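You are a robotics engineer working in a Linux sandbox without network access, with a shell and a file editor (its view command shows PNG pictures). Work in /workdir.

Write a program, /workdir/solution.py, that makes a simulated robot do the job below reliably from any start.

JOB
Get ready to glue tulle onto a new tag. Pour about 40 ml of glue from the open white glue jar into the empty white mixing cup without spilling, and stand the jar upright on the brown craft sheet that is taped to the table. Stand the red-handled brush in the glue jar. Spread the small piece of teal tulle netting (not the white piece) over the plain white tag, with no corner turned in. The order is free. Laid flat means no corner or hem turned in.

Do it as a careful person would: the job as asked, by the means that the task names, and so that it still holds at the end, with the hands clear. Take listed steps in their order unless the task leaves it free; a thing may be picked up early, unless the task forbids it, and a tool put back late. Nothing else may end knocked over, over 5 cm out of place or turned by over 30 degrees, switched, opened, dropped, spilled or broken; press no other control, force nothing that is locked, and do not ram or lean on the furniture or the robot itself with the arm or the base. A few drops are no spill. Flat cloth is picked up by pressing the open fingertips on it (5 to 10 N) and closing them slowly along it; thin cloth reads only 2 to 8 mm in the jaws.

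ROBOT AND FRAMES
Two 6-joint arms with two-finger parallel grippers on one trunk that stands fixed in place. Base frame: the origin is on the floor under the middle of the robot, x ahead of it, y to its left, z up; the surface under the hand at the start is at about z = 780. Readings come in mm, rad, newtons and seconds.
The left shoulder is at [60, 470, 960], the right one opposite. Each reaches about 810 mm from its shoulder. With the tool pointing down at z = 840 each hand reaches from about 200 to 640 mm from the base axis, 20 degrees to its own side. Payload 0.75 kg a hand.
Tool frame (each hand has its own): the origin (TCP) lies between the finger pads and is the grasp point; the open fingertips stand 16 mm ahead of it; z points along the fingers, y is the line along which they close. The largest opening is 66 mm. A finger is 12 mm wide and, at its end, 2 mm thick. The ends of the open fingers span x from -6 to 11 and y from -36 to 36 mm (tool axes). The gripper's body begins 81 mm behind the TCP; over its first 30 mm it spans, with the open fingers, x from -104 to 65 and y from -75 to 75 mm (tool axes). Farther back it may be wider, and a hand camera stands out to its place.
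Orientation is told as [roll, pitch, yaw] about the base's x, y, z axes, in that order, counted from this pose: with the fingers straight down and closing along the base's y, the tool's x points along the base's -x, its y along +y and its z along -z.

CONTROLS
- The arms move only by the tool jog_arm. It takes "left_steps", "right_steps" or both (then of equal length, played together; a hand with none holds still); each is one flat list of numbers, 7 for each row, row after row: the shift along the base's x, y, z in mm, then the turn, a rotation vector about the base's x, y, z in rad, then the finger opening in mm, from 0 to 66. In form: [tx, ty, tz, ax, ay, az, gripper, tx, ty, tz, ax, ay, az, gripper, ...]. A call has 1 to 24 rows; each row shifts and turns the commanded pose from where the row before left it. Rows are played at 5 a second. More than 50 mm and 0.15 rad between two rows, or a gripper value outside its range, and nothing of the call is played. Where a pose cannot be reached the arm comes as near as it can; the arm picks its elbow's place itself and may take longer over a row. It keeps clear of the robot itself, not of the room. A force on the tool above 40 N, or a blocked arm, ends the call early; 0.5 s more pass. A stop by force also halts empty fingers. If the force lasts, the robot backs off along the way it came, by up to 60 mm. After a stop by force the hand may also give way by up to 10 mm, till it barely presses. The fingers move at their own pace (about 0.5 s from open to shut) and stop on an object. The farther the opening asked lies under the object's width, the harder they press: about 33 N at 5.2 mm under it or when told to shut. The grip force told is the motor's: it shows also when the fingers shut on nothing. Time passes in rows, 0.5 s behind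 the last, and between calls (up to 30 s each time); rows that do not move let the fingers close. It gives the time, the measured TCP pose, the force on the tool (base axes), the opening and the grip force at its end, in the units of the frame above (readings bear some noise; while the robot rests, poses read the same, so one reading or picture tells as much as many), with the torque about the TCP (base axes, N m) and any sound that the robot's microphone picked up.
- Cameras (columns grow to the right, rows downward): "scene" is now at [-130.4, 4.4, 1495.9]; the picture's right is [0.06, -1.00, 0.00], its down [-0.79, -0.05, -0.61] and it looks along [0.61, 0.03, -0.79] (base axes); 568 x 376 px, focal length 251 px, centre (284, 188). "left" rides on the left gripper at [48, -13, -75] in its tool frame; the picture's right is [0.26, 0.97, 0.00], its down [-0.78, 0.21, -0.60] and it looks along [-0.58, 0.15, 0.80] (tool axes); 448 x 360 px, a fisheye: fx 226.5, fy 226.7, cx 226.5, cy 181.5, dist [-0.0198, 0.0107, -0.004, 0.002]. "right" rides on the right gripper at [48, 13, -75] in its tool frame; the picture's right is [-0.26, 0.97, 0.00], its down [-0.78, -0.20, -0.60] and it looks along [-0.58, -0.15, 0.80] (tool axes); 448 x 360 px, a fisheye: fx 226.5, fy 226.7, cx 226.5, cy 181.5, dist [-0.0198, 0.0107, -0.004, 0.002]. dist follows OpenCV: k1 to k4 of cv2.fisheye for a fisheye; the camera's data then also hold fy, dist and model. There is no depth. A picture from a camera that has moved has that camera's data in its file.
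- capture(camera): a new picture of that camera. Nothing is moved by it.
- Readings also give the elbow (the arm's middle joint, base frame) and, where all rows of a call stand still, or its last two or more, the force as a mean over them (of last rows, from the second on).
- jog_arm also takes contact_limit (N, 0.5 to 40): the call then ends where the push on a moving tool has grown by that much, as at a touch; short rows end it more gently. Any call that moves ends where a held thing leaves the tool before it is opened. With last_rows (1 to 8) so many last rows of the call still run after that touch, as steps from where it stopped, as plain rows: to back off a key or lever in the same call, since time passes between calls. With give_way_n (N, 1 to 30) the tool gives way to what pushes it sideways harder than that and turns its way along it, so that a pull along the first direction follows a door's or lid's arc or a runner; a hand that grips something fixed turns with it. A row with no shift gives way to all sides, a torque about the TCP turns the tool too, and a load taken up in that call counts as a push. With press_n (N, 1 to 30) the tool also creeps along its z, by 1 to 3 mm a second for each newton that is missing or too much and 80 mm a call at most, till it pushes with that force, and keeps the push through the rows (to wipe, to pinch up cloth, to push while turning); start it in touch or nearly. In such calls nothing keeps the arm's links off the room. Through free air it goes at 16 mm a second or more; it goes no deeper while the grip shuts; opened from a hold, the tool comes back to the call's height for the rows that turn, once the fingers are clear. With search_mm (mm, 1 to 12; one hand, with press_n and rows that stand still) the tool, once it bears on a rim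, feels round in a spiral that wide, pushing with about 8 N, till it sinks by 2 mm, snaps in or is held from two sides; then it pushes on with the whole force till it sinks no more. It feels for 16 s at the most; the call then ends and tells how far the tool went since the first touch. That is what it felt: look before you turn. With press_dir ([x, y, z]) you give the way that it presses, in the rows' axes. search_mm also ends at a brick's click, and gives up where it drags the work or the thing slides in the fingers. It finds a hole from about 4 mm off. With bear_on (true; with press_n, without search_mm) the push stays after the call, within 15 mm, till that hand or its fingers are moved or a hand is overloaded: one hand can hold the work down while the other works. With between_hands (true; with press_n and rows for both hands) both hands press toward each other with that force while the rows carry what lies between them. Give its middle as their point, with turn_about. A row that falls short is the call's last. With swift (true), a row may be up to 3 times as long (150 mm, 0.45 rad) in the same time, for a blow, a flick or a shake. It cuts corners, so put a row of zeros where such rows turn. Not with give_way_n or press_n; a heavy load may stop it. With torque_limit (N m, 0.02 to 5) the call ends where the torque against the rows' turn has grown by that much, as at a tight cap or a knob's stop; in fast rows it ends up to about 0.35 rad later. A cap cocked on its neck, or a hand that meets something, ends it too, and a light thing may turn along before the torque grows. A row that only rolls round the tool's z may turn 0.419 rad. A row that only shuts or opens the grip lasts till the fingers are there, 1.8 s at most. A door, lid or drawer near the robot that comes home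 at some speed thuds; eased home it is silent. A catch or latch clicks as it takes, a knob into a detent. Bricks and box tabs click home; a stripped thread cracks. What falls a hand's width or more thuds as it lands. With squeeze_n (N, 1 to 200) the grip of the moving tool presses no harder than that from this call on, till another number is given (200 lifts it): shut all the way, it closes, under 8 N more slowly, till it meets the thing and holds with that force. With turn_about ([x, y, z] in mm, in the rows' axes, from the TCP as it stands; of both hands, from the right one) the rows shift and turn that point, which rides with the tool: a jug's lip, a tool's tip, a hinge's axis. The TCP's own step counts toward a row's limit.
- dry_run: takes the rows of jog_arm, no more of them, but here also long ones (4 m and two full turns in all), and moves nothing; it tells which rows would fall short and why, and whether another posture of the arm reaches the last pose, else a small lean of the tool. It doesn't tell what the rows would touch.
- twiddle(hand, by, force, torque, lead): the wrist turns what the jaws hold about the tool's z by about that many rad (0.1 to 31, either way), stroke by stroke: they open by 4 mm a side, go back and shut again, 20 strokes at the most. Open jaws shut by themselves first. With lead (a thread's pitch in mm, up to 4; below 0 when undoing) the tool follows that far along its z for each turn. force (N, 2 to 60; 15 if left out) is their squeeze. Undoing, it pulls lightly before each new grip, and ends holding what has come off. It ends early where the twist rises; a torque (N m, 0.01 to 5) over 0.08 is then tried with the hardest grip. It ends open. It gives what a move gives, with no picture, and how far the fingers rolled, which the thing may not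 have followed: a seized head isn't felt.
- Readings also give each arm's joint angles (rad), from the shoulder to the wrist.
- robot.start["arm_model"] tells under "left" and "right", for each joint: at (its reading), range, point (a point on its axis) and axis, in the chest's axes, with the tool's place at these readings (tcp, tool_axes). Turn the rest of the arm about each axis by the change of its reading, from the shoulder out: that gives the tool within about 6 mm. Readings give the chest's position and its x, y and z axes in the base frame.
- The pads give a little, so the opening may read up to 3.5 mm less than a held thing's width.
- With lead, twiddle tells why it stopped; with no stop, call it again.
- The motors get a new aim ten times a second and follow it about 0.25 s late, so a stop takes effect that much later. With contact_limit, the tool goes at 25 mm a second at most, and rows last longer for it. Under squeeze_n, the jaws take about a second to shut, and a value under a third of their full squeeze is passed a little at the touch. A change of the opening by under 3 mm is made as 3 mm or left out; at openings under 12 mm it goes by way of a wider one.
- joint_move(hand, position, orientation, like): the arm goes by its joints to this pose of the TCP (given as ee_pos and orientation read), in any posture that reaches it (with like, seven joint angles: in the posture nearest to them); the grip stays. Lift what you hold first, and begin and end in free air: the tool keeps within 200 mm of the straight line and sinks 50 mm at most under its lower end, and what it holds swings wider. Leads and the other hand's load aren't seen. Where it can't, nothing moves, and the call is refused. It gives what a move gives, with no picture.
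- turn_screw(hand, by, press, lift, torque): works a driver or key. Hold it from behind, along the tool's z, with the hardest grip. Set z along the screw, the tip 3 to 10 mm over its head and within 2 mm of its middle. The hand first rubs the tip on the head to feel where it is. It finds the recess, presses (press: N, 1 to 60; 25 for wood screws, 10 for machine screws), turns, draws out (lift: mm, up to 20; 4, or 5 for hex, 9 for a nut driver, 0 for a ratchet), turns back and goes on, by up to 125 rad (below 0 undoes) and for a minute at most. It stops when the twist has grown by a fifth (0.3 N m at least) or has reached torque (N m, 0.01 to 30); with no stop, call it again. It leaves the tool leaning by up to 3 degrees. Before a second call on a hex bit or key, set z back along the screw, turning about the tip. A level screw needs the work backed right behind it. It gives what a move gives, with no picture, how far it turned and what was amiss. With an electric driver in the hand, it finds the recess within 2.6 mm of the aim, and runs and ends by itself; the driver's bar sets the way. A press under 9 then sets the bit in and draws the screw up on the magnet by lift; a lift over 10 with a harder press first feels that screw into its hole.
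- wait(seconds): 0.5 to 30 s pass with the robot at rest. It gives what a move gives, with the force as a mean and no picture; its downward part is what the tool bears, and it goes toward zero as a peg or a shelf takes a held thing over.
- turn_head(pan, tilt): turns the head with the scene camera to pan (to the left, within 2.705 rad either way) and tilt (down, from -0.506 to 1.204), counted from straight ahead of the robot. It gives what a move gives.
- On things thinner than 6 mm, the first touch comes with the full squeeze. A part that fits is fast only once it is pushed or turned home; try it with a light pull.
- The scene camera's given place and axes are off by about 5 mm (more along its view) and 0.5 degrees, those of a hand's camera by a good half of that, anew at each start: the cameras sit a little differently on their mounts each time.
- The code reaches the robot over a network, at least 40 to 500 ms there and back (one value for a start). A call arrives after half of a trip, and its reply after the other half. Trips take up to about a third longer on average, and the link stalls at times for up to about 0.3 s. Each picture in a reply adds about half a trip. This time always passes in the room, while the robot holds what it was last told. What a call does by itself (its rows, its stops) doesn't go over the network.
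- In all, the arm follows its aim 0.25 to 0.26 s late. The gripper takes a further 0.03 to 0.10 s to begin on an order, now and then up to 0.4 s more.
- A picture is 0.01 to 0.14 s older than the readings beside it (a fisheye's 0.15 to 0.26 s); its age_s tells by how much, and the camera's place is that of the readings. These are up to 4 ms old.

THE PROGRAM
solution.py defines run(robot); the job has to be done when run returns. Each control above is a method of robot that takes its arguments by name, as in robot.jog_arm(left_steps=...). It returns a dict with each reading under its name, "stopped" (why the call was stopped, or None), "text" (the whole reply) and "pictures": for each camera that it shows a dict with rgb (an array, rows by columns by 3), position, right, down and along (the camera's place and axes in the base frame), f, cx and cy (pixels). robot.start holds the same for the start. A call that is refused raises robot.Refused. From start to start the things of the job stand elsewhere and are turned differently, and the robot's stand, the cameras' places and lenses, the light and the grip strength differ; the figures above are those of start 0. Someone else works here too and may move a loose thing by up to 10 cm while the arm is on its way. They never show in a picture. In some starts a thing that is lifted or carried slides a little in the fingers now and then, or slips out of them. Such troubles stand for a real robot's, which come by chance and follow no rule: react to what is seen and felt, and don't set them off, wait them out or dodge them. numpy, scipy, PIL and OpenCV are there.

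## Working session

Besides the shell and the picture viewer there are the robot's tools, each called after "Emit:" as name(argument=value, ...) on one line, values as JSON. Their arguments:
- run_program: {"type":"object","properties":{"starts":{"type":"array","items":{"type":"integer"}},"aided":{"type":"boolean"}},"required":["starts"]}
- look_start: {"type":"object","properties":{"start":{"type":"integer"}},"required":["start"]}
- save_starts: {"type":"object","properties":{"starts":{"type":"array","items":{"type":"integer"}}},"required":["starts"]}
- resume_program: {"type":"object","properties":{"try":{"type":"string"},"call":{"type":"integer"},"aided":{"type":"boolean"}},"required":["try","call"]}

Start 0 reads:
t: 0.0
left_ee_pos: [335.5, 396.5, 1127.6]
left_orientation: [0.002, 0.01, -0.002]
left_contact_force: [0.5, -0.1, 0.4]
left_torque: [0.02, 0.05, 0.0]
left_gripper_width: 65.9
left_grip_force: 0.2
left_joint angles: [0.26, -0.218, 0.0, 1.583, 0.002, 1.787, 0.258]
left_elbow: [54.1, 472.0, 1266.1]
right_ee_pos: [287.7, -35.9, 1049.0]
right_orientation: [-0.014, 0.007, 0.0]
right_contact_force: [0.6, 1.7, 0.4]
right_torque: [-0.01, 0.03, -0.02]
right_gripper_width: 65.9
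right_grip_force: 0.0
right_joint angles: [1.087, 0.513, 0.0, 0.869, 0.0, 1.777, 1.086]
right_elbow: [152.1, -294.1, 1192.0]
chest position: [-0.0, -0.1, 959.9]
chest axes: [[1.0, -0.0002, 0.0], [0.0002, 1.0, 0.0], [0.0, 0.0, 1.0]]
head pan, tilt: [0.058, 0.918]
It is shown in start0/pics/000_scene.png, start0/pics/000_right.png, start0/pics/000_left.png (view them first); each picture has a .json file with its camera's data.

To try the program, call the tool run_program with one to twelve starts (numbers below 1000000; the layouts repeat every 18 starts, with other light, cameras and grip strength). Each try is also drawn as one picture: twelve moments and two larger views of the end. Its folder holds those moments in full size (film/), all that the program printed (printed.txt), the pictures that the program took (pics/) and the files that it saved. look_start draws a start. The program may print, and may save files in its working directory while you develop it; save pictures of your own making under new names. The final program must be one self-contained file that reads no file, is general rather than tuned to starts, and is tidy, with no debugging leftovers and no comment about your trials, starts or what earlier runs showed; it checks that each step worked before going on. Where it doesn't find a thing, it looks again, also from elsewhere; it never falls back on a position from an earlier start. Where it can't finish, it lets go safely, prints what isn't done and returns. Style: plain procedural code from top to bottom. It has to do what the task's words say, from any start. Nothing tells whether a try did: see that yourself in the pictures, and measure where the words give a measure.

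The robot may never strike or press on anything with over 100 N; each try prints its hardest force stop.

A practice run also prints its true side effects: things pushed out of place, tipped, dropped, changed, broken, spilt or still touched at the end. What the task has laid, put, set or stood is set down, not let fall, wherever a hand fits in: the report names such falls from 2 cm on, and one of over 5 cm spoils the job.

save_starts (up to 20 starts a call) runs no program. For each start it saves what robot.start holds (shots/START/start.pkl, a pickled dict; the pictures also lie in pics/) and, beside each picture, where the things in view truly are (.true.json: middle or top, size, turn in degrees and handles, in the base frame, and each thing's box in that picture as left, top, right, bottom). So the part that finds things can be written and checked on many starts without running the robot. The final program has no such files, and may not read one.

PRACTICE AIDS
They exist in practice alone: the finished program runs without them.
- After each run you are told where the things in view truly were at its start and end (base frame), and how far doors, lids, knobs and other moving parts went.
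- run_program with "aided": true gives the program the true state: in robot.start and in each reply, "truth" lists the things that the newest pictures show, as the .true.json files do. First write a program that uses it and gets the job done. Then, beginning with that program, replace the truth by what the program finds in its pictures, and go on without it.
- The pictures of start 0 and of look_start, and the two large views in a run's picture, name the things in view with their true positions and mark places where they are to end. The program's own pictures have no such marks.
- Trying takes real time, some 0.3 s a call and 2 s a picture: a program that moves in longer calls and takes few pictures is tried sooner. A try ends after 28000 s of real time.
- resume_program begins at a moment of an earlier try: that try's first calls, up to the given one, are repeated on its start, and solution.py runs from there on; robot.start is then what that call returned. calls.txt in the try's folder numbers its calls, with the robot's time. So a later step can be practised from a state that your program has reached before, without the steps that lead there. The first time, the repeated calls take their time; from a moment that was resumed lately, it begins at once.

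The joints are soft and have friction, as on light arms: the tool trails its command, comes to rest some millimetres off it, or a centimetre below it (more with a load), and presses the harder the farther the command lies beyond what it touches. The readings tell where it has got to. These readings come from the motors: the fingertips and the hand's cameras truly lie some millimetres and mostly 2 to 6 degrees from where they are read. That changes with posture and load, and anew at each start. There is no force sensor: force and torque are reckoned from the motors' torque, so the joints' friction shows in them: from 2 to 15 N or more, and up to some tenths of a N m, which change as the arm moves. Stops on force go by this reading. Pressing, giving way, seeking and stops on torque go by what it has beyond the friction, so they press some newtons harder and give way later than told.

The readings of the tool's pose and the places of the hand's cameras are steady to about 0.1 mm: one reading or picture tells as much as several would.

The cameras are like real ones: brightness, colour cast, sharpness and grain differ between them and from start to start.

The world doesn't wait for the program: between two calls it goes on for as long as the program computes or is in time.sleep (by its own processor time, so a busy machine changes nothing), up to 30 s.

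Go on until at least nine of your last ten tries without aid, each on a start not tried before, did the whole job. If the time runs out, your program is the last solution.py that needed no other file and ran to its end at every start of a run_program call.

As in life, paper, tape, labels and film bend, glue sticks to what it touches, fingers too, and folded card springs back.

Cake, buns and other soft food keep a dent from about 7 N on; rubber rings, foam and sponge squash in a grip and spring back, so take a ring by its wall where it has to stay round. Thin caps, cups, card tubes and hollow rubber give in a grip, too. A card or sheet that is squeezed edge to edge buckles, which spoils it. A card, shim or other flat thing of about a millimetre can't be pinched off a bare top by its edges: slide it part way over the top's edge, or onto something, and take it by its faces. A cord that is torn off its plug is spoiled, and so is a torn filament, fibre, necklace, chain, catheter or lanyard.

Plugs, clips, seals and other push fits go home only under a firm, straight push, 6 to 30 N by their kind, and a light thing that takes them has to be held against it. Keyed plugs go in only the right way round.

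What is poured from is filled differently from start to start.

```bash
cd /workdir; ls -laR . | head -50; for f in start0/pics/*.json; do echo $f; cat $f; echo; done; nproc; free -g; python3 -c "import cv2, numpy, scipy; print(cv2.__version__, numpy.__version__, scipy.__version__)"; python3 --version
```

```text
.:
total 16
drwxr-xr-x  4 agent agent 4096 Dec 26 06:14 .
drwxr-xr-x 22 root  root  4096 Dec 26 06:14 ..
drwxr-xr-x  2 agent agent 4096 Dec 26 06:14 pics
drwxr-xr-x  3 agent agent 4096 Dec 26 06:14 start0

./pics:
total 8
drwxr-xr-x 2 agent agent 4096 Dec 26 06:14 .
drwxr-xr-x 4 agent agent 4096 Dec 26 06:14 ..

./start0:
total 12
drwxr-xr-x 3 agent agent 4096 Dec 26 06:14 .
drwxr-xr-x 4 agent agent 4096 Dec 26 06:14 ..
drwxr-xr-x 2 agent agent 4096 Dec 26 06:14 pics

./start0/pics:
total 800
drwxr-xr-x 2 agent agent   4096 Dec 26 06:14 .
drwxr-xr-x 3 agent agent   4096 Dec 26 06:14 ..
-rw-r--r-- 1 agent agent    271 Jan  1  1970 000_left.json
-rw-r--r-- 1 agent agent 259855 Jan  1  1970 000_left.png
-rw-r--r-- 1 agent agent    273 Jan  1  1970 000_right.json
-rw-r--r-- 1 agent agent 219960 Jan  1  1970 000_right.png
-rw-r--r-- 1 agent agent    191 Jan  1  1970 000_scene.json
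-rw-r--r-- 1 agent agent 313925 Jan  1  1970 000_scene.png
start0/pics/000_left.json
{"position": [287.1, 383.0, 1202.1], "right": [-0.2538, 0.9673, 0.0033], "down": [0.7823, 0.2032, 0.5889], "along": [0.5689, 0.1521, -0.8082], "f": 226.5, "cx": 226.5, "cy": 181.5, "fy": 226.7, "dist": [-0.0198, 0.0107, -0.004, 0.002], "model": "fisheye", "age_s": 0.212}
start0/pics/000_right.json
{"position": [240.9, -20.8, 1124.1], "right": [0.2563, 0.9665, -0.0156], "down": [0.7802, -0.1973, 0.5937], "along": [0.5707, -0.1643, -0.8046], "f": 226.5, "cx": 226.5, "cy": 181.5, "fy": 226.7, "dist": [-0.0198, 0.0107, -0.004, 0.002], "model": "fisheye", "age_s": 0.203}
start0/pics/000_scene.json
{"position": [-130.4, 4.4, 1495.9], "right": [0.0574, -0.9984, 0.0], "down": [-0.7927, -0.0456, -0.608], "along": [0.607, 0.0349, -0.794], "f": 251.0, "cx": 284.0, "cy": 188.0, "age_s": 0.02}
2
               total        used        free      shared  buff/cache   available
Mem:               3           0           3           0           0           3
Swap:              0           0           0
4.12.0 2.3.5 1.16.1
Python 3.13.15
```

View /workdir/start0/pics/000_scene.png

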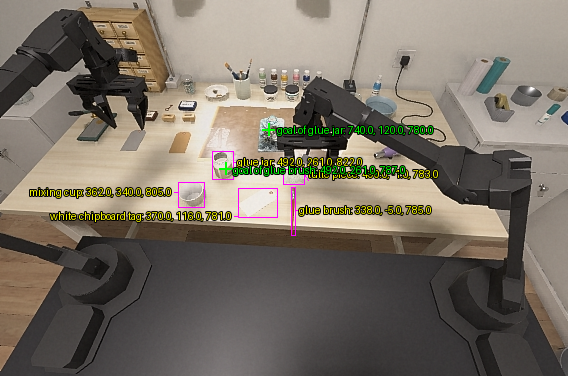

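View /workdir/start0/pics/000_right.png

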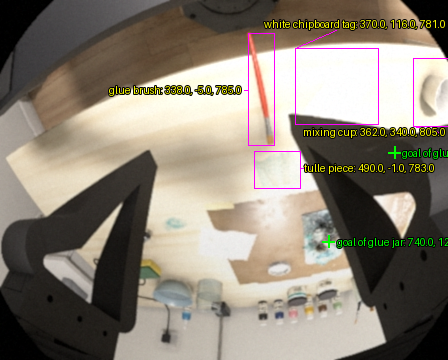

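View /workdir/start0/pics/000_left.png

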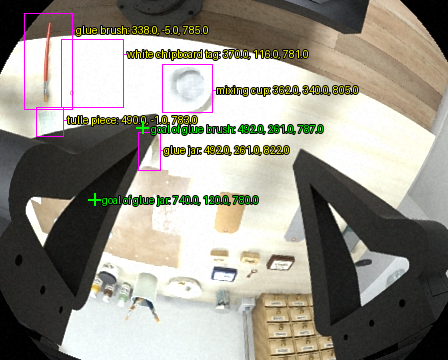

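Emit:
save_starts(starts=[0,1,2,3,4,5,6,7,8,9,10,11,12,13,14,15,16,17])

```text
shots/0: start.pkl, pics/000_scene.true.json, pics/000_right.true.json, pics/000_left.true.json
shots/1: start.pkl, pics/000_scene.true.json, pics/000_right.true.json, pics/000_left.true.json
shots/2: start.pkl, pics/000_scene.true.json, pics/000_right.true.json, pics/000_left.true.json
shots/3: start.pkl, pics/000_scene.true.json, pics/000_right.true.json, pics/000_left.true.json
shots/4: start.pkl, pics/000_scene.true.json, pics/000_right.true.json, pics/000_left.true.json
shots/5: start.pkl, pics/000_scene.true.json, pics/000_right.true.json, pics/000_left.true.json
shots/6: start.pkl, pics/000_scene.true.json, pics/000_right.true.json, pics/000_left.true.json
shots/7: start.pkl, pics/000_scene.true.json, pics/000_right.true.json, pics/000_left.true.json
shots/8: start.pkl, pics/000_scene.true.json, pics/000_right.true.json, pics/000_left.true.json
shots/9: start.pkl, pics/000_scene.true.json, pics/000_right.true.json, pics/000_left.true.json
shots/10: start.pkl, pics/000_scene.true.json, pics/000_right.true.json, pics/000_left.true.json
shots/11: start.pkl, pics/000_scene.true.json, pics/000_right.true.json, pics/000_left.true.json
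shots/12: start.pkl, pics/000_scene.true.json, pics/000_right.true.json, pics/000_left.true.json
shots/13: start.pkl, pics/000_scene.true.json, pics/000_right.true.json, pics/000_left.true.json
shots/14: start.pkl, pics/000_scene.true.json, pics/000_right.true.json, pics/000_left.true.json
shots/15: start.pkl, pics/000_scene.true.json, pics/000_right.true.json, pics/000_left.true.json
shots/16: start.pkl, pics/000_scene.true.json, pics/000_right.true.json, pics/000_left.true.json
shots/17: start.pkl, pics/000_scene.true.json, pics/000_right.true.json, pics/000_left.true.json
```

```bash
cd /workdir; ls -R shots/0; cat shots/0/pics/000_scene.true.json; echo; python3 -c "
import pickle
d=pickle.load(open('shots/0/start.pkl','rb'))
for k,v in d.items():
    if k=='pictures':
        for c,p in v.items():
            print(c,{a:(b if a!='rgb' else b.shape) for a,b in p.items()})
    else: print(k,':',v)
"
```

```text
shots/0:
pics
start.pkl

shots/0/pics:
000_left.json
000_left.png
000_left.true.json
000_right.json
000_right.png
000_right.true.json
000_scene.json
000_scene.png
000_scene.true.json
{"time_s": 0.0, "things": [{"name": "glue jar", "centre": [492.0, 261.0, 822.0], "size": [68.0, 67.0, 85.0], "yaw": 80.0, "tilt": 0, "foot_top_z": [780.0, 865.0], "box": [212, 151, 233, 179]}, {"name": "mixing cup", "centre": [362.0, 340.0, 805.0], "size": [80.0, 78.0, 51.0], "yaw": 40.0, "tilt": 0, "foot_top_z": [780.0, 831.0], "box": [178, 182, 204, 207]}, {"name": "craft sheet", "top": [740.0, 120.0, 780.0], "size": [520.0, 340.0], "yaw": -90.0}, {"name": "glue brush", "centre": [338.0, -5.0, 785.0], "size": [11.0, 10.0, 185.0], "yaw": -90.0, "tilt": 91, "foot_top_z": [776.0, 793.0], "box": [291, 187, 295, 235]}, {"name": "tulle piece", "centre": [490.0, -1.0, 783.0], "corners":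 [[530.0, -34.0, 781.0], [518.0, 41.0, 782.0], [450.0, 30.0, 780.0], [461.0, -42.0, 781.0]], "top_z": 789.0, "own_corners": [[450.0, 30.0, 780.0], [461.0, -42.0, 781.0], [530.0, -34.0, 781.0], [518.0, 41.0, 782.0]], "lies_open": 0.99, "box": [283, 169, 304, 184]}, {"name": "white chipboard tag", "top": [370.0, 116.0, 781.0], "size": [60.0, 110.0], "yaw": -138.0}, {"name": "white chipboard tag", "centre": [370.0, 116.0, 781.0], "size": [66.0, 132.0, 2.0], "yaw": -138.0, "tilt": 0, "foot_top_z": [780.0, 781.0], "box": [238, 188, 277, 217]}]}
stopped : None
text : t: 0.0
left_ee_pos: [335.5, 396.5, 1127.6]
left_orientation: [0.002, 0.01, -0.002]
left_contact_force: [0.5, -0.1, 0.4]
left_torque: [0.02, 0.05, 0.0]
left_gripper_width: 65.9
left_grip_force: 0.2
left_joint angles: [0.26, -0.218, 0.0, 1.583, 0.002, 1.787, 0.258]
left_elbow: [54.1, 472.0, 1266.1]
right_ee_pos: [287.7, -35.9, 1049.0]
right_orientation: [-0.014, 0.007, 0.0]
right_contact_force: [0.6, 1.7, 0.4]
right_torque: [-0.01, 0.03, -0.02]
right_gripper_width: 65.9
right_grip_force: 0.0
right_joint angles: [1.087, 0.513, 0.0, 0.869, 0.0, 1.777, 1.086]
right_elbow: [152.1, -294.1, 1192.0]
chest position: [-0.0, -0.1, 959.9]
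chest axes: [[1.0, -0.0002, 0.0], [0.0002, 1.0, 0.0], [0.0, 0.0, 1.0]]
head pan, tilt: [0.058, 0.918]
t : 0.0
left_ee_pos : [335.5, 396.5, 1127.6]
left_orientation : [0.002, 0.01, -0.002]
left_contact_force : [0.5, -0.1, 0.4]
left_torque : [0.02, 0.05, 0.0]
left_gripper_width : 65.9
left_grip_force : 0.2
left_joint angles : [0.26, -0.218, 0.0, 1.583, 0.002, 1.787, 0.258]
left_elbow : [54.1, 472.0, 1266.1]
right_ee_pos : [287.7, -35.9, 1049.0]
right_orientation : [-0.014, 0.007, 0.0]
right_contact_force : [0.6, 1.7, 0.4]
right_torque : [-0.01, 0.03, -0.02]
right_gripper_width : 65.9
right_grip_force : 0.0
right_joint angles : [1.087, 0.513, 0.0, 0.869, 0.0, 1.777, 1.086]
right_elbow : [152.1, -294.1, 1192.0]
chest position : [-0.0, -0.1, 959.9]
chest axes : [[1.0, -0.0002, 0.0], [0.0002, 1.0, 0.0], [0.0, 0.0, 1.0]]
head pan, tilt : [0.058, 0.918]
scene {'position': array([-130.4,    4.4, 1495.9]), 'right': array([ 0.0574, -0.9984,  0.    ]), 'down': array([-0.7927, -0.0456, -0.608 ]), 'along': array([ 0.607 ,  0.0349, -0.794 ]), 'f': 251.0, 'cx': 284.0, 'cy': 188.0, 'age_s': 0.02, 'rgb': (376, 568, 3)}
right {'position': array([ 240.9,  -20.8, 1124.1]), 'right': array([ 0.2563,  0.9665, -0.0156]), 'down': array([ 0.7802, -0.1973,  0.5937]), 'along': array([ 0.5707, -0.1643, -0.8046]), 'f': 226.5, 'cx': 226.5, 'cy': 181.5, 'fy': 226.7, 'dist': array([-0.0198,  0.0107, -0.004 ,  0.002 ]), 'model': 'fisheye', 'age_s': 0.203, 'rgb': (360, 448, 3)}
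left {'position': array([ 287.1,  383. , 1202.1]), 'right': array([-0.2538,  0.9673,  0.0033]), 'down': array([0.7823, 0.2032, 0.5889]), 'along': array([ 0.5689,  0.1521, -0.8082]), 'f': 226.5, 'cx': 226.5, 'cy': 181.5, 'fy': 226.7, 'dist': array([-0.0198,  0.0107, -0.004 ,  0.002 ]), 'model': 'fisheye', 'age_s': 0.212, 'rgb': (360, 448, 3)}
arm_model : {'left': {'at': [0.25953, -0.21764, 0.0, 1.58214, 0.00157, 1.78739, 0.25813], 'range': [[-3.05433, 3.05433], [-1.81514, 1.22173], [0.0, 0.0], [0.03491, 3.10669], [-3.05433, 3.05433], [-1.8326, 2.19911], [-3.05433, 3.05433]], 'point': [[60.0, 470.0, -48.1], [60.0, 470.0, 0.0], [60.0, 470.0, 0.0], [53.6, 471.7, 305.8], [242.8, 421.4, 346.7], [337.4, 396.3, 367.2], [336.3, 396.4, 262.5]], 'axis': [[0.0, 0.0, -1.0], [0.2567, 0.9665, 0.0], [0.0, 0.0, 0.0], [0.2567, 0.9665, 0.0], [-0.946, 0.2513, -0.2047], [0.257, 0.9664, -0.0015], [0.0104, -0.0012, 0.9999]], 'slides': [False, False, False, False, False, False, False], 'tcp': [335.4, 396.6, 167.5], 'tool_axes': [[-1.0, 0.0009, 0.0096], [0.0009, 1.0, 0.0012], [-0.0096, 0.0012, -1.0]]}, 'right': {'at': [1.08717, 0.51243, 0.0, 0.86865, 0.0007, 1.7764, 1.08559], 'range': [[-3.05433, 3.05433], [-1.81514, 1.22173], [0.0, 0.0], [0.03491, 3.10669], [-3.05433, 3.05433], [-1.8326, 2.19911], [-3.05433, 3.05433]], 'point': [[60.0, -470.0, -48.0], [60.0, -470.0, 0.0], [60.0, -470.0, 0.0], [152.5, -293.8, 232.3], [243.8, -120.0, 270.0], [289.5, -33.0, 288.9], [288.7, -34.5, 184.1]], 'axis': [[0.0, 0.0, 1.0], [-0.8853, 0.465, 0.0], [0.0, 0.0, 0.0], [-0.8853, 0.465, 0.0], [0.4566, 0.8694, 0.1886], [-0.8854, 0.4649, 0.0006], [-0.008, -0.0139, -0.9999]], 'slides': [False, False, False, False, False, False, False], 'tcp': [288.0, -35.8, 89.1], 'tool_axes': [[-1.0, -0.0009, 0.0072], [-0.001, 0.9999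, -0.0138], [-0.0072, -0.0139, -0.9999]]}}
```

```bash
cd /workdir; mkdir -p tools view; cat > tools/sheet.py <<'E'
import pickle, json, numpy as np, cv2, sys
for s in range(18):
    d=pickle.load(open(f'shots/{s}/start.pkl','rb'))
    T=json.load(open(f'shots/{s}/pics/000_scene.true.json'))['things']
    print('---',s,d['left_ee_pos'],d['right_ee_pos'],d['head pan, tilt'],d['pictures']['scene']['position'],d['pictures']['scene']['f'], d['chest position'])
    for t in T:
        print('   ',t['name'],t.get('centre',t.get('top')),t.get('size'),t.get('yaw'),t.get('tilt'),t.get('corners',''),t.get('top_z',''),t.get('lies_open',''))
E
python3 tools/sheet.py
python3 - <<'E'
import pickle, numpy as np, cv2
for g in range(3):
    ims=[]
    for s in range(6*g,6*g+6):
        d=pickle.load(open(f'/workdir/shots/{s}/start.pkl','rb'))
        im=d['pictures']['scene']['rgb'][:,:,::-1].copy()
        im=cv2.resize(im[20:280,90:480],None,fx=2,fy=2,interpolation=cv2.INTER_CUBIC)
        cv2.putText(im,str(s),(5,25),0,1,(0,0,255),2)
        ims.append(im)
    cv2.imwrite(f'/workdir/view/sheet{g}.png',np.vstack([np.hstack(ims[i:i+2]) for i in (0,2,4)]))
E
```

```text
--- 0 [335.5, 396.5, 1127.6] [287.7, -35.9, 1049.0] [0.058, 0.918] [-130.4    4.4 1495.9] 251.0 [-0.0, -0.1, 959.9]
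    glue jar [492.0, 261.0, 822.0] [68.0, 67.0, 85.0] 80.0 0   
    mixing cup [362.0, 340.0, 805.0] [80.0, 78.0, 51.0] 40.0 0   
    craft sheet [740.0, 120.0, 780.0] [520.0, 340.0] -90.0 None   
    glue brush [338.0, -5.0, 785.0] [11.0, 10.0, 185.0] -90.0 91   
    tulle piece [490.0, -1.0, 783.0] None None None [[530.0, -34.0, 781.0], [518.0, 41.0, 782.0], [450.0, 30.0, 780.0], [461.0, -42.0, 781.0]] 789.0 0.99
    white chipboard tag [370.0, 116.0, 781.0] [60.0, 110.0] -138.0 None   
    white chipboard tag [370.0, 116.0, 781.0] [66.0, 132.0, 2.0] -138.0 0   
--- 1 [323.6, 410.8, 1174.0] [289.8, 4.3, 1049.1] [0.403, 0.908] [-135.9   30.3 1496.6] 287.3 [-0.1, 0.1, 960.1]
    glue jar [459.0, 446.0, 822.0] [68.0, 67.0, 85.0] -43.0 0   
    mixing cup [308.0, 271.0, 805.0] [80.0, 78.0, 51.0] -146.0 0   
    craft sheet [690.0, 70.0, 780.0] [520.0, 340.0] -90.0 None   
    glue brush [288.0, -55.0, 785.0] [11.0, 10.0, 185.0] -90.0 91   
    tulle piece [440.0, -51.0, 783.0] None None None [[480.0, -84.0, 781.0], [468.0, -9.0, 782.0], [400.0, -20.0, 780.0], [411.0, -92.0, 781.0]] 789.0 0.99
    white chipboard tag [448.0, 129.0, 781.0] [60.0, 110.0] -145.0 None   
    white chipboard tag [448.0, 129.0, 781.0] [66.0, 132.0, 2.0] -145.0 0   
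--- 2 [341.5, 241.4, 1052.0] [289.4, -20.5, 1049.6] [-0.035, 0.831] [-125.5   -2.8 1502.8] 251.7 [0.1, -0.1, 960.1]
    glue jar [502.0, 291.0, 822.0] [68.0, 67.0, 85.0] -167.0 0   
    mixing cup [491.0, 174.0, 805.0] [80.0, 78.0, 51.0] 109.0 0   
    craft sheet [740.0, 70.0, 780.0] [520.0, 340.0] -90.0 None   
    glue brush [338.0, -55.0, 785.0] [11.0, 10.0, 185.0] -90.0 91   
    tulle piece [490.0, -51.0, 783.0] None None None [[530.0, -84.0, 781.0], [518.0, -9.0, 782.0], [450.0, -20.0, 780.0], [461.0, -92.0, 781.0]] 789.0 0.99
    white chipboard tag [451.0, 74.0, 781.0] [60.0, 110.0] -76.0 None   
    white chipboard tag [451.0, 74.0, 781.0] [66.0, 132.0, 2.0] -76.0 0   
    tulle piece [688.0, 291.0, 783.0] None None None [[750.0, 238.0, 781.0], [747.0, 345.0, 782.0], [625.0, 336.0, 781.0], [628.0, 239.0, 781.0]] 792.0 0.92
--- 3 [302.2, 289.6, 1155.8] [289.8, -5.5, 1048.8] [0.274, 0.902] [-132.3   21.1 1497.1] 253.4 [-0.2, 0.1, 960.0]
    glue jar [483.0, 422.0, 822.0] [68.0, 67.0, 85.0] -56.0 0   
    mixing cup [300.0, 343.0, 805.0] [80.0, 78.0, 51.0] -153.0 0   
    craft sheet [690.0, -30.0, 780.0] [520.0, 340.0] -90.0 None   
    glue brush [288.0, -155.0, 785.0] [11.0, 10.0, 185.0] -90.0 91   
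    tulle piece [440.0, -151.0, 783.0] None None None [[480.0, -184.0, 781.0], [468.0, -109.0, 782.0], [400.0, -120.0, 780.0], [411.0, -192.0, 781.0]] 789.0 0.99
    white chipboard tag [353.0, 182.0, 781.0] [60.0, 110.0] 12.0 None   
    white chipboard tag [353.0, 182.0, 781.0] [66.0, 132.0, 2.0] 12.0 0   
--- 4 [392.9, 394.4, 1072.7] [289.8, 3.4, 1049.2] [0.234, 0.934] [-133.3   17.6 1494.7] 267.7 [0.1, 0.1, 960.1]
    glue jar [504.0, 298.0, 822.0] [68.0, 67.0, 85.0] 94.0 0   
    mixing cup [361.0, 402.0, 805.0] [80.0, 78.0, 51.0] -118.0 0   
    craft sheet [740.0, 70.0, 780.0] [520.0, 340.0] -90.0 None   
    glue brush [338.0, -55.0, 785.0] [11.0, 10.0, 185.0] -90.0 91   
    tulle piece [490.0, -51.0, 783.0] None None None [[530.0, -84.0, 781.0], [518.0, -9.0, 782.0], [450.0, -20.0, 780.0], [461.0, -92.0, 781.0]] 789.0 0.99
    white chipboard tag [472.0, 180.0, 781.0] [60.0, 110.0] 93.0 None   
    white chipboard tag [472.0, 180.0, 781.0] [66.0, 132.0, 2.0] 93.0 0   
    brown chipboard tag [650.0, 430.0, 781.0] [66.0, 132.0, 2.0] -87.0 0   
    tulle piece [688.0, 291.0, 783.0] None None None [[750.0, 238.0, 781.0], [747.0, 345.0, 782.0], [625.0, 336.0, 781.0], [628.0, 238.0, 781.0]] 792.0 0.92
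--- 5 [348.4, 363.1, 1132.0] [290.2, -3.0, 1051.3] [0.209, 0.777] [-124.7   17.6 1507.2] 261.3 [0.1, 0.1, 960.0]
    glue jar [394.0, 213.0, 822.0] [68.0, 67.0, 85.0] -102.0 0   
    mixing cup [351.0, 367.0, 805.0] [80.0, 78.0, 51.0] 166.0 0   
    craft sheet [740.0, 120.0, 780.0] [520.0, 340.0] -90.0 None   
    glue brush [338.0, -5.0, 785.0] [11.0, 10.0, 185.0] -90.0 91   
    tulle piece [490.0, -1.0, 783.0] None None None [[530.0, -34.0, 781.0], [518.0, 41.0, 782.0], [450.0, 30.0, 780.0], [461.0, -42.0, 781.0]] 789.0 0.99
    white chipboard tag [345.0, 95.0, 781.0] [60.0, 110.0] 15.0 None   
    white chipboard tag [345.0, 95.0, 781.0] [66.0, 132.0, 2.0] 15.0 0   
--- 6 [276.6, 221.8, 1131.4] [288.5, -27.6, 1073.9] [-0.031, 0.908] [-129.7   -2.4 1496.7] 246.3 [0.1, -0.0, 960.1]
    glue jar [405.0, 181.0, 822.0] [68.0, 67.0, 85.0] -79.0 0   
    mixing cup [359.0, 297.0, 805.0] [80.0, 78.0, 51.0] 107.0 0   
    craft sheet [690.0, 70.0, 780.0] [520.0, 340.0] -90.0 None   
    glue brush [288.0, -55.0, 785.0] [11.0, 10.0, 185.0] -90.0 91   
    tulle piece [440.0, -51.0, 783.0] None None None [[480.0, -84.0, 781.0], [468.0, -9.0, 782.0], [400.0, -20.0, 780.0], [411.0, -92.0, 781.0]] 789.0 0.99
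    white chipboard tag [377.0, 74.0, 781.0] [60.0, 110.0] -86.0 None   
    white chipboard tag [377.0, 74.0, 781.0] [66.0, 132.0, 2.0] -86.0 0   
--- 7 [384.1, 357.1, 1087.2] [290.0, -13.5, 1049.8] [0.284, 1.028] [-140.    19.6 1487.8] 226.8 [-0.0, 0.0, 960.0]
    glue jar [437.0, 342.0, 822.0] [68.0, 67.0, 85.0] 111.0 0   
    mixing cup [314.0, 261.0, 805.0] [80.0, 78.0, 51.0] -131.0 0   
    craft sheet [690.0, 70.0, 780.0] [520.0, 340.0] -90.0 None   
    glue brush [288.0, -55.0, 785.0] [11.0, 10.0, 185.0] -90.0 91   
    tulle piece [440.0, -51.0, 783.0] None None None [[480.0, -84.0, 781.0], [468.0, -9.0, 782.0], [400.0, -20.0, 780.0], [411.0, -92.0, 781.0]] 789.0 0.99
    white chipboard tag [464.0, 196.0, 782.0] [60.0, 110.0] -22.0 None   
    white chipboard tag [464.0, 196.0, 781.0] [66.0, 132.0, 2.0] -22.0 0   
    brown chipboard tag [600.0, 430.0, 781.0] [66.0, 132.0, 2.0] -87.0 0   
    tulle piece [638.0, 291.0, 783.0] None None None [[700.0, 238.0, 781.0], [697.0, 345.0, 782.0], [575.0, 336.0, 781.0], [578.0, 238.0, 781.0]] 792.0 0.92
--- 8 [348.8, 424.7, 1122.7] [289.5, -20.4, 1049.1] [0.492, 0.927] [-139.9   35.9 1495.2] 232.5 [0.1, -0.2, 959.9]
    glue jar [487.0, 345.0, 822.0] [68.0, 67.0, 85.0] 70.0 0   
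    mixing cup [320.0, 322.0, 805.0] [80.0, 78.0, 51.0] -117.0 0   
    craft sheet [740.0, 120.0, 780.0] [520.0, 340.0] -90.0 None   
    glue brush [338.0, -5.0, 785.0] [11.0, 10.0, 185.0] -90.0 91   
    tulle piece [490.0, -1.0, 783.0] None None None [[530.0, -34.0, 781.0], [518.0, 41.0, 782.0], [450.0, 30.0, 780.0], [461.0, -42.0, 781.0]] 789.0 0.99
    white chipboard tag [419.0, 120.0, 781.0] [60.0, 110.0] -44.0 None   
    white chipboard tag [419.0, 120.0, 781.0] [66.0, 132.0, 2.0] -44.0 0   
--- 9 [398.1, 375.4, 1090.2] [396.1, -470.9, 1036.2] [-0.021, 0.862] [-127.2   -1.6 1500.3] 224.0 [-0.1, 0.0, 959.9]
    glue jar [499.0, 396.0, 822.0] [68.0, 67.0, 85.0] -91.0 0   
    mixing cup [348.0, 353.0, 805.0] [80.0, 78.0, 51.0] -27.0 0   
    craft sheet [740.0, 70.0, 780.0] [520.0, 340.0] -90.0 None   
    glue brush [338.0, -55.0, 785.0] [11.0, 10.0, 185.0] -90.0 91   
    tulle piece [490.0, -51.0, 783.0] None None None [[530.0, -84.0, 781.0], [518.0, -9.0, 782.0], [450.0, -20.0, 780.0], [461.0, -92.0, 781.0]] 789.0 0.99
    white chipboard tag [455.0, 140.0, 781.0] [60.0, 110.0] -141.0 None   
    heat tool [647.0, -479.0, 805.0] [248.0, 47.0, 50.0] -65.0 0   
    white chipboard tag [455.0, 140.0, 781.0] [66.0, 132.0, 2.0] -141.0 0   
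    brown chipboard tag [650.0, 430.0, 781.0] [66.0, 132.0, 2.0] -87.0 0   
    tulle piece [688.0, 291.0, 783.0] None None None [[750.0, 238.0, 781.0], [747.0, 345.0, 782.0], [625.0, 336.0, 781.0], [628.0, 239.0, 781.0]] 792.0 0.92
    sponge [765.0, -480.0, 796.0] None None None [[801.0, -520.0, 783.0], [788.0, -431.0, 783.0], [729.0, -440.0, 797.0], [742.0, -529.0, 809.0]] 812.0 
--- 10 [302.6, 331.1, 1109.5] [290.2, -3.3, 1049.8] [0.363, 0.972] [-138.5   26.1 1491.8] 275.3 [0.1, -0.0, 959.8]
    glue jar [419.0, 249.0, 822.0] [68.0, 67.0, 85.0] 84.0 0   
    mixing cup [309.0, 356.0, 805.0] [80.0, 78.0, 51.0] -153.0 0   
    craft sheet [690.0, 70.0, 780.0] [520.0, 340.0] -90.0 None   
    glue brush [288.0, -55.0, 785.0] [11.0, 10.0, 185.0] -90.0 91   
    tulle piece [440.0, -51.0, 783.0] None None None [[480.0, -84.0, 781.0], [468.0, -9.0, 782.0], [400.0, -20.0, 780.0], [411.0, -92.0, 781.0]] 789.0 0.99
    white chipboard tag [433.0, 109.0, 781.0] [60.0, 110.0] 47.0 None   
    white chipboard tag [433.0, 109.0, 781.0] [66.0, 132.0, 2.0] 47.0 0   
--- 11 [335.6, 409.2, 1167.4] [395.6, -470.6, 1036.5] [0.384, 0.941] [-137.1   28.2 1494.2] 268.5 [0.1, -0.1, 960.1]
    glue jar [423.0, 470.0, 822.0] [68.0, 67.0, 85.0] 128.0 0   
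    mixing cup [271.0, 485.0, 805.0] [80.0, 78.0, 51.0] -111.0 0   
    craft sheet [690.0, -30.0, 780.0] [520.0, 340.0] -90.0 None   
    glue brush [288.0, -155.0, 785.0] [11.0, 10.0, 185.0] -90.0 91   
    tulle piece [440.0, -151.0, 783.0] None None None [[480.0, -184.0, 781.0], [468.0, -109.0, 782.0], [400.0, -120.0, 780.0], [411.0, -192.0, 781.0]] 789.0 0.99
    white chipboard tag [352.0, 313.0, 781.0] [60.0, 110.0] 139.0 None   
    heat tool switch [602.0, -590.0, 834.0] None None None   
    heat tool [597.0, -579.0, 805.0] [248.0, 47.0, 50.0] -65.0 0   
    paper towel [639.0, -299.0, 782.0] None None None [[718.0, -260.0, 781.0], [611.0, -216.0, 782.0], [561.0, -338.0, 781.0], [668.0, -382.0, 780.0]] 787.0 1.0
    white chipboard tag [352.0, 313.0, 781.0] [66.0, 132.0, 2.0] 139.0 0   
    sponge [715.0, -580.0, 796.0] None None None [[751.0, -620.0, 783.0], [738.0, -531.0, 783.0], [679.0, -540.0, 797.0], [692.0, -629.0, 809.0]] 812.0 
--- 12 [285.5, 210.3, 1118.4] [288.3, -32.0, 1049.8] [0.346, 0.853] [-131.4   27.2 1501. ] 271.6 [0.0, -0.0, 960.1]
    glue jar [388.0, 258.0, 822.0] [68.0, 67.0, 85.0] 92.0 0   
    mixing cup [357.0, 429.0, 805.0] [80.0, 78.0, 51.0] 167.0 0   
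    craft sheet [690.0, -30.0, 780.0] [520.0, 340.0] -90.0 None   
    glue brush [288.0, -155.0, 785.0] [11.0, 10.0, 185.0] -90.0 91   
    tulle piece [440.0, -151.0, 783.0] None None None [[480.0, -184.0, 781.0], [468.0, -109.0, 782.0], [400.0, -120.0, 780.0], [411.0, -192.0, 781.0]] 789.0 0.99
    white chipboard tag [353.0, 127.0, 781.0] [60.0, 110.0] -144.0 None   
    white chipboard tag [353.0, 127.0, 781.0] [66.0, 132.0, 2.0] -144.0 0   
--- 13 [311.0, 316.3, 1123.1] [395.9, -469.4, 1036.6] [0.112, 0.86] [-127.5    8.9 1500.4] 257.7 [-0.0, 0.1, 959.9]
    glue jar [421.0, 244.0, 822.0] [68.0, 67.0, 85.0] -7.0 0   
    mixing cup [284.0, 288.0, 805.0] [80.0, 78.0, 51.0] 35.0 0   
    craft sheet [690.0, 70.0, 780.0] [520.0, 340.0] -90.0 None   
    glue brush [288.0, -55.0, 785.0] [11.0, 10.0, 185.0] -90.0 91   
    tulle piece [440.0, -51.0, 783.0] None None None [[480.0, -84.0, 781.0], [468.0, -9.0, 782.0], [400.0, -20.0, 780.0], [411.0, -92.0, 781.0]] 789.0 0.99
    white chipboard tag [343.0, 151.0, 781.0] [60.0, 110.0] 95.0 None   
    heat tool switch [602.0, -490.0, 834.0] None None None   
    heat tool [597.0, -479.0, 805.0] [248.0, 47.0, 50.0] -65.0 0   
    white chipboard tag [343.0, 151.0, 781.0] [66.0, 132.0, 2.0] 95.0 0   
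    sponge [715.0, -480.0, 796.0] None None None [[751.0, -520.0, 783.0], [738.0, -431.0, 783.0], [679.0, -440.0, 797.0], [692.0, -529.0, 809.0]] 812.0 
    paper towel [639.0, -199.0, 782.0] None None None [[718.0, -160.0, 781.0], [611.0, -116.0, 782.0], [561.0, -238.0, 781.0], [668.0, -282.0, 780.0]] 787.0 1.0
--- 14 [307.9, 344.1, 1105.0] [289.8, -5.0, 1049.5] [0.007, 0.817] [-1.2470e+02  6.0000e-01  1.5039e+03] 257.7 [0.0, -0.0, 960.0]
    glue jar [463.0, 307.0, 822.0] [68.0, 67.0, 85.0] -150.0 0   
    mixing cup [425.0, 441.0, 805.0] [80.0, 78.0, 51.0] 167.0 0   
    craft sheet [690.0, 70.0, 780.0] [520.0, 340.0] -90.0 None   
    glue brush [288.0, -55.0, 785.0] [11.0, 10.0, 185.0] -90.0 91   
    tulle piece [440.0, -51.0, 783.0] None None None [[480.0, -84.0, 781.0], [468.0, -9.0, 782.0], [400.0, -20.0, 780.0], [411.0, -92.0, 781.0]] 789.0 0.99
    white chipboard tag [330.0, 206.0, 781.0] [60.0, 110.0] 110.0 None   
    white chipboard tag [330.0, 206.0, 781.0] [66.0, 132.0, 2.0] 110.0 0   
    brown chipboard tag [600.0, 430.0, 781.0] [66.0, 132.0, 2.0] -87.0 0   
--- 15 [355.6, 220.7, 1051.5] [288.6, -28.5, 1049.5] [0.079, 1.066] [-140.1    5.2 1485.2] 278.1 [0.0, 0.1, 960.1]
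    glue jar [443.0, 182.0, 822.0] [68.0, 67.0, 85.0] -88.0 0   
    mixing cup [287.0, 153.0, 805.0] [80.0, 78.0, 51.0] 162.0 0   
    craft sheet [690.0, 70.0, 780.0] [520.0, 340.0] -90.0 None   
    glue brush [288.0, -55.0, 785.0] [11.0, 10.0, 185.0] -90.0 91   
    tulle piece [440.0, -51.0, 783.0] None None None [[480.0, -84.0, 781.0], [468.0, -9.0, 782.0], [400.0, -20.0, 780.0], [411.0, -92.0, 781.0]] 789.0 0.99
    white chipboard tag [450.0, 74.0, 782.0] [60.0, 110.0] 106.0 None   
    white chipboard tag [450.0, 74.0, 781.0] [66.0, 132.0, 2.0] 106.0 0   
    tulle piece [638.0, 291.0, 783.0] None None None [[700.0, 238.0, 781.0], [697.0, 345.0, 782.0], [575.0, 336.0, 781.0], [578.0, 239.0, 781.0]] 792.0 0.92
    brown chipboard tag [600.0, 430.0, 781.0] [66.0, 132.0, 2.0] -87.0 0   
--- 16 [363.3, 296.0, 1076.4] [290.0, -6.4, 1049.8] [0.122, 0.955] [-133.1    9.  1493. ] 229.9 [0.1, 0.0, 960.0]
    glue jar [463.0, 259.0, 822.0] [68.0, 67.0, 85.0] 131.0 0   
    mixing cup [352.0, 231.0, 805.0] [80.0, 78.0, 51.0] -17.0 0   
    craft sheet [690.0, 120.0, 780.0] [520.0, 340.0] -90.0 None   
    glue brush [288.0, -5.0, 785.0] [11.0, 10.0, 185.0] -90.0 91   
    tulle piece [440.0, -1.0, 783.0] None None None [[480.0, -34.0, 781.0], [468.0, 41.0, 782.0], [400.0, 30.0, 780.0], [411.0, -42.0, 781.0]] 789.0 0.99
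    white chipboard tag [342.0, 116.0, 781.0] [60.0, 110.0] -80.0 None   
    white chipboard tag [342.0, 116.0, 781.0] [66.0, 132.0, 2.0] -80.0 0   
    tulle piece [638.0, 341.0, 783.0] None None None [[700.0, 288.0, 781.0], [697.0, 395.0, 782.0], [575.0, 386.0, 781.0], [578.0, 289.0, 781.0]] 792.0 0.92
    brown chipboard tag [600.0, 480.0, 781.0] [66.0, 132.0, 2.0] -87.0 0   
--- 17 [296.3, 194.4, 1106.4] [288.0, -33.0, 1049.1] [0.044, 1.04] [-138.2    3.1 1486.9] 262.3 [0.2, -0.0, 959.9]
    glue jar [511.0, 201.0, 822.0] [68.0, 67.0, 85.0] -153.0 0   
    mixing cup [330.0, 199.0, 805.0] [80.0, 78.0, 51.0] 33.0 0   
    craft sheet [740.0, 70.0, 780.0] [520.0, 340.0] -90.0 None   
    glue brush [338.0, -55.0, 785.0] [11.0, 10.0, 185.0] -90.0 91   
    tulle piece [490.0, -51.0, 783.0] None None None [[530.0, -84.0, 781.0], [518.0, -9.0, 782.0], [450.0, -20.0, 780.0], [461.0, -92.0, 781.0]] 789.0 0.99
    white chipboard tag [488.0, 69.0, 781.0] [60.0, 110.0] -179.0 None   
    white chipboard tag [488.0, 69.0, 781.0] [66.0, 132.0, 2.0] -179.0 0   
```

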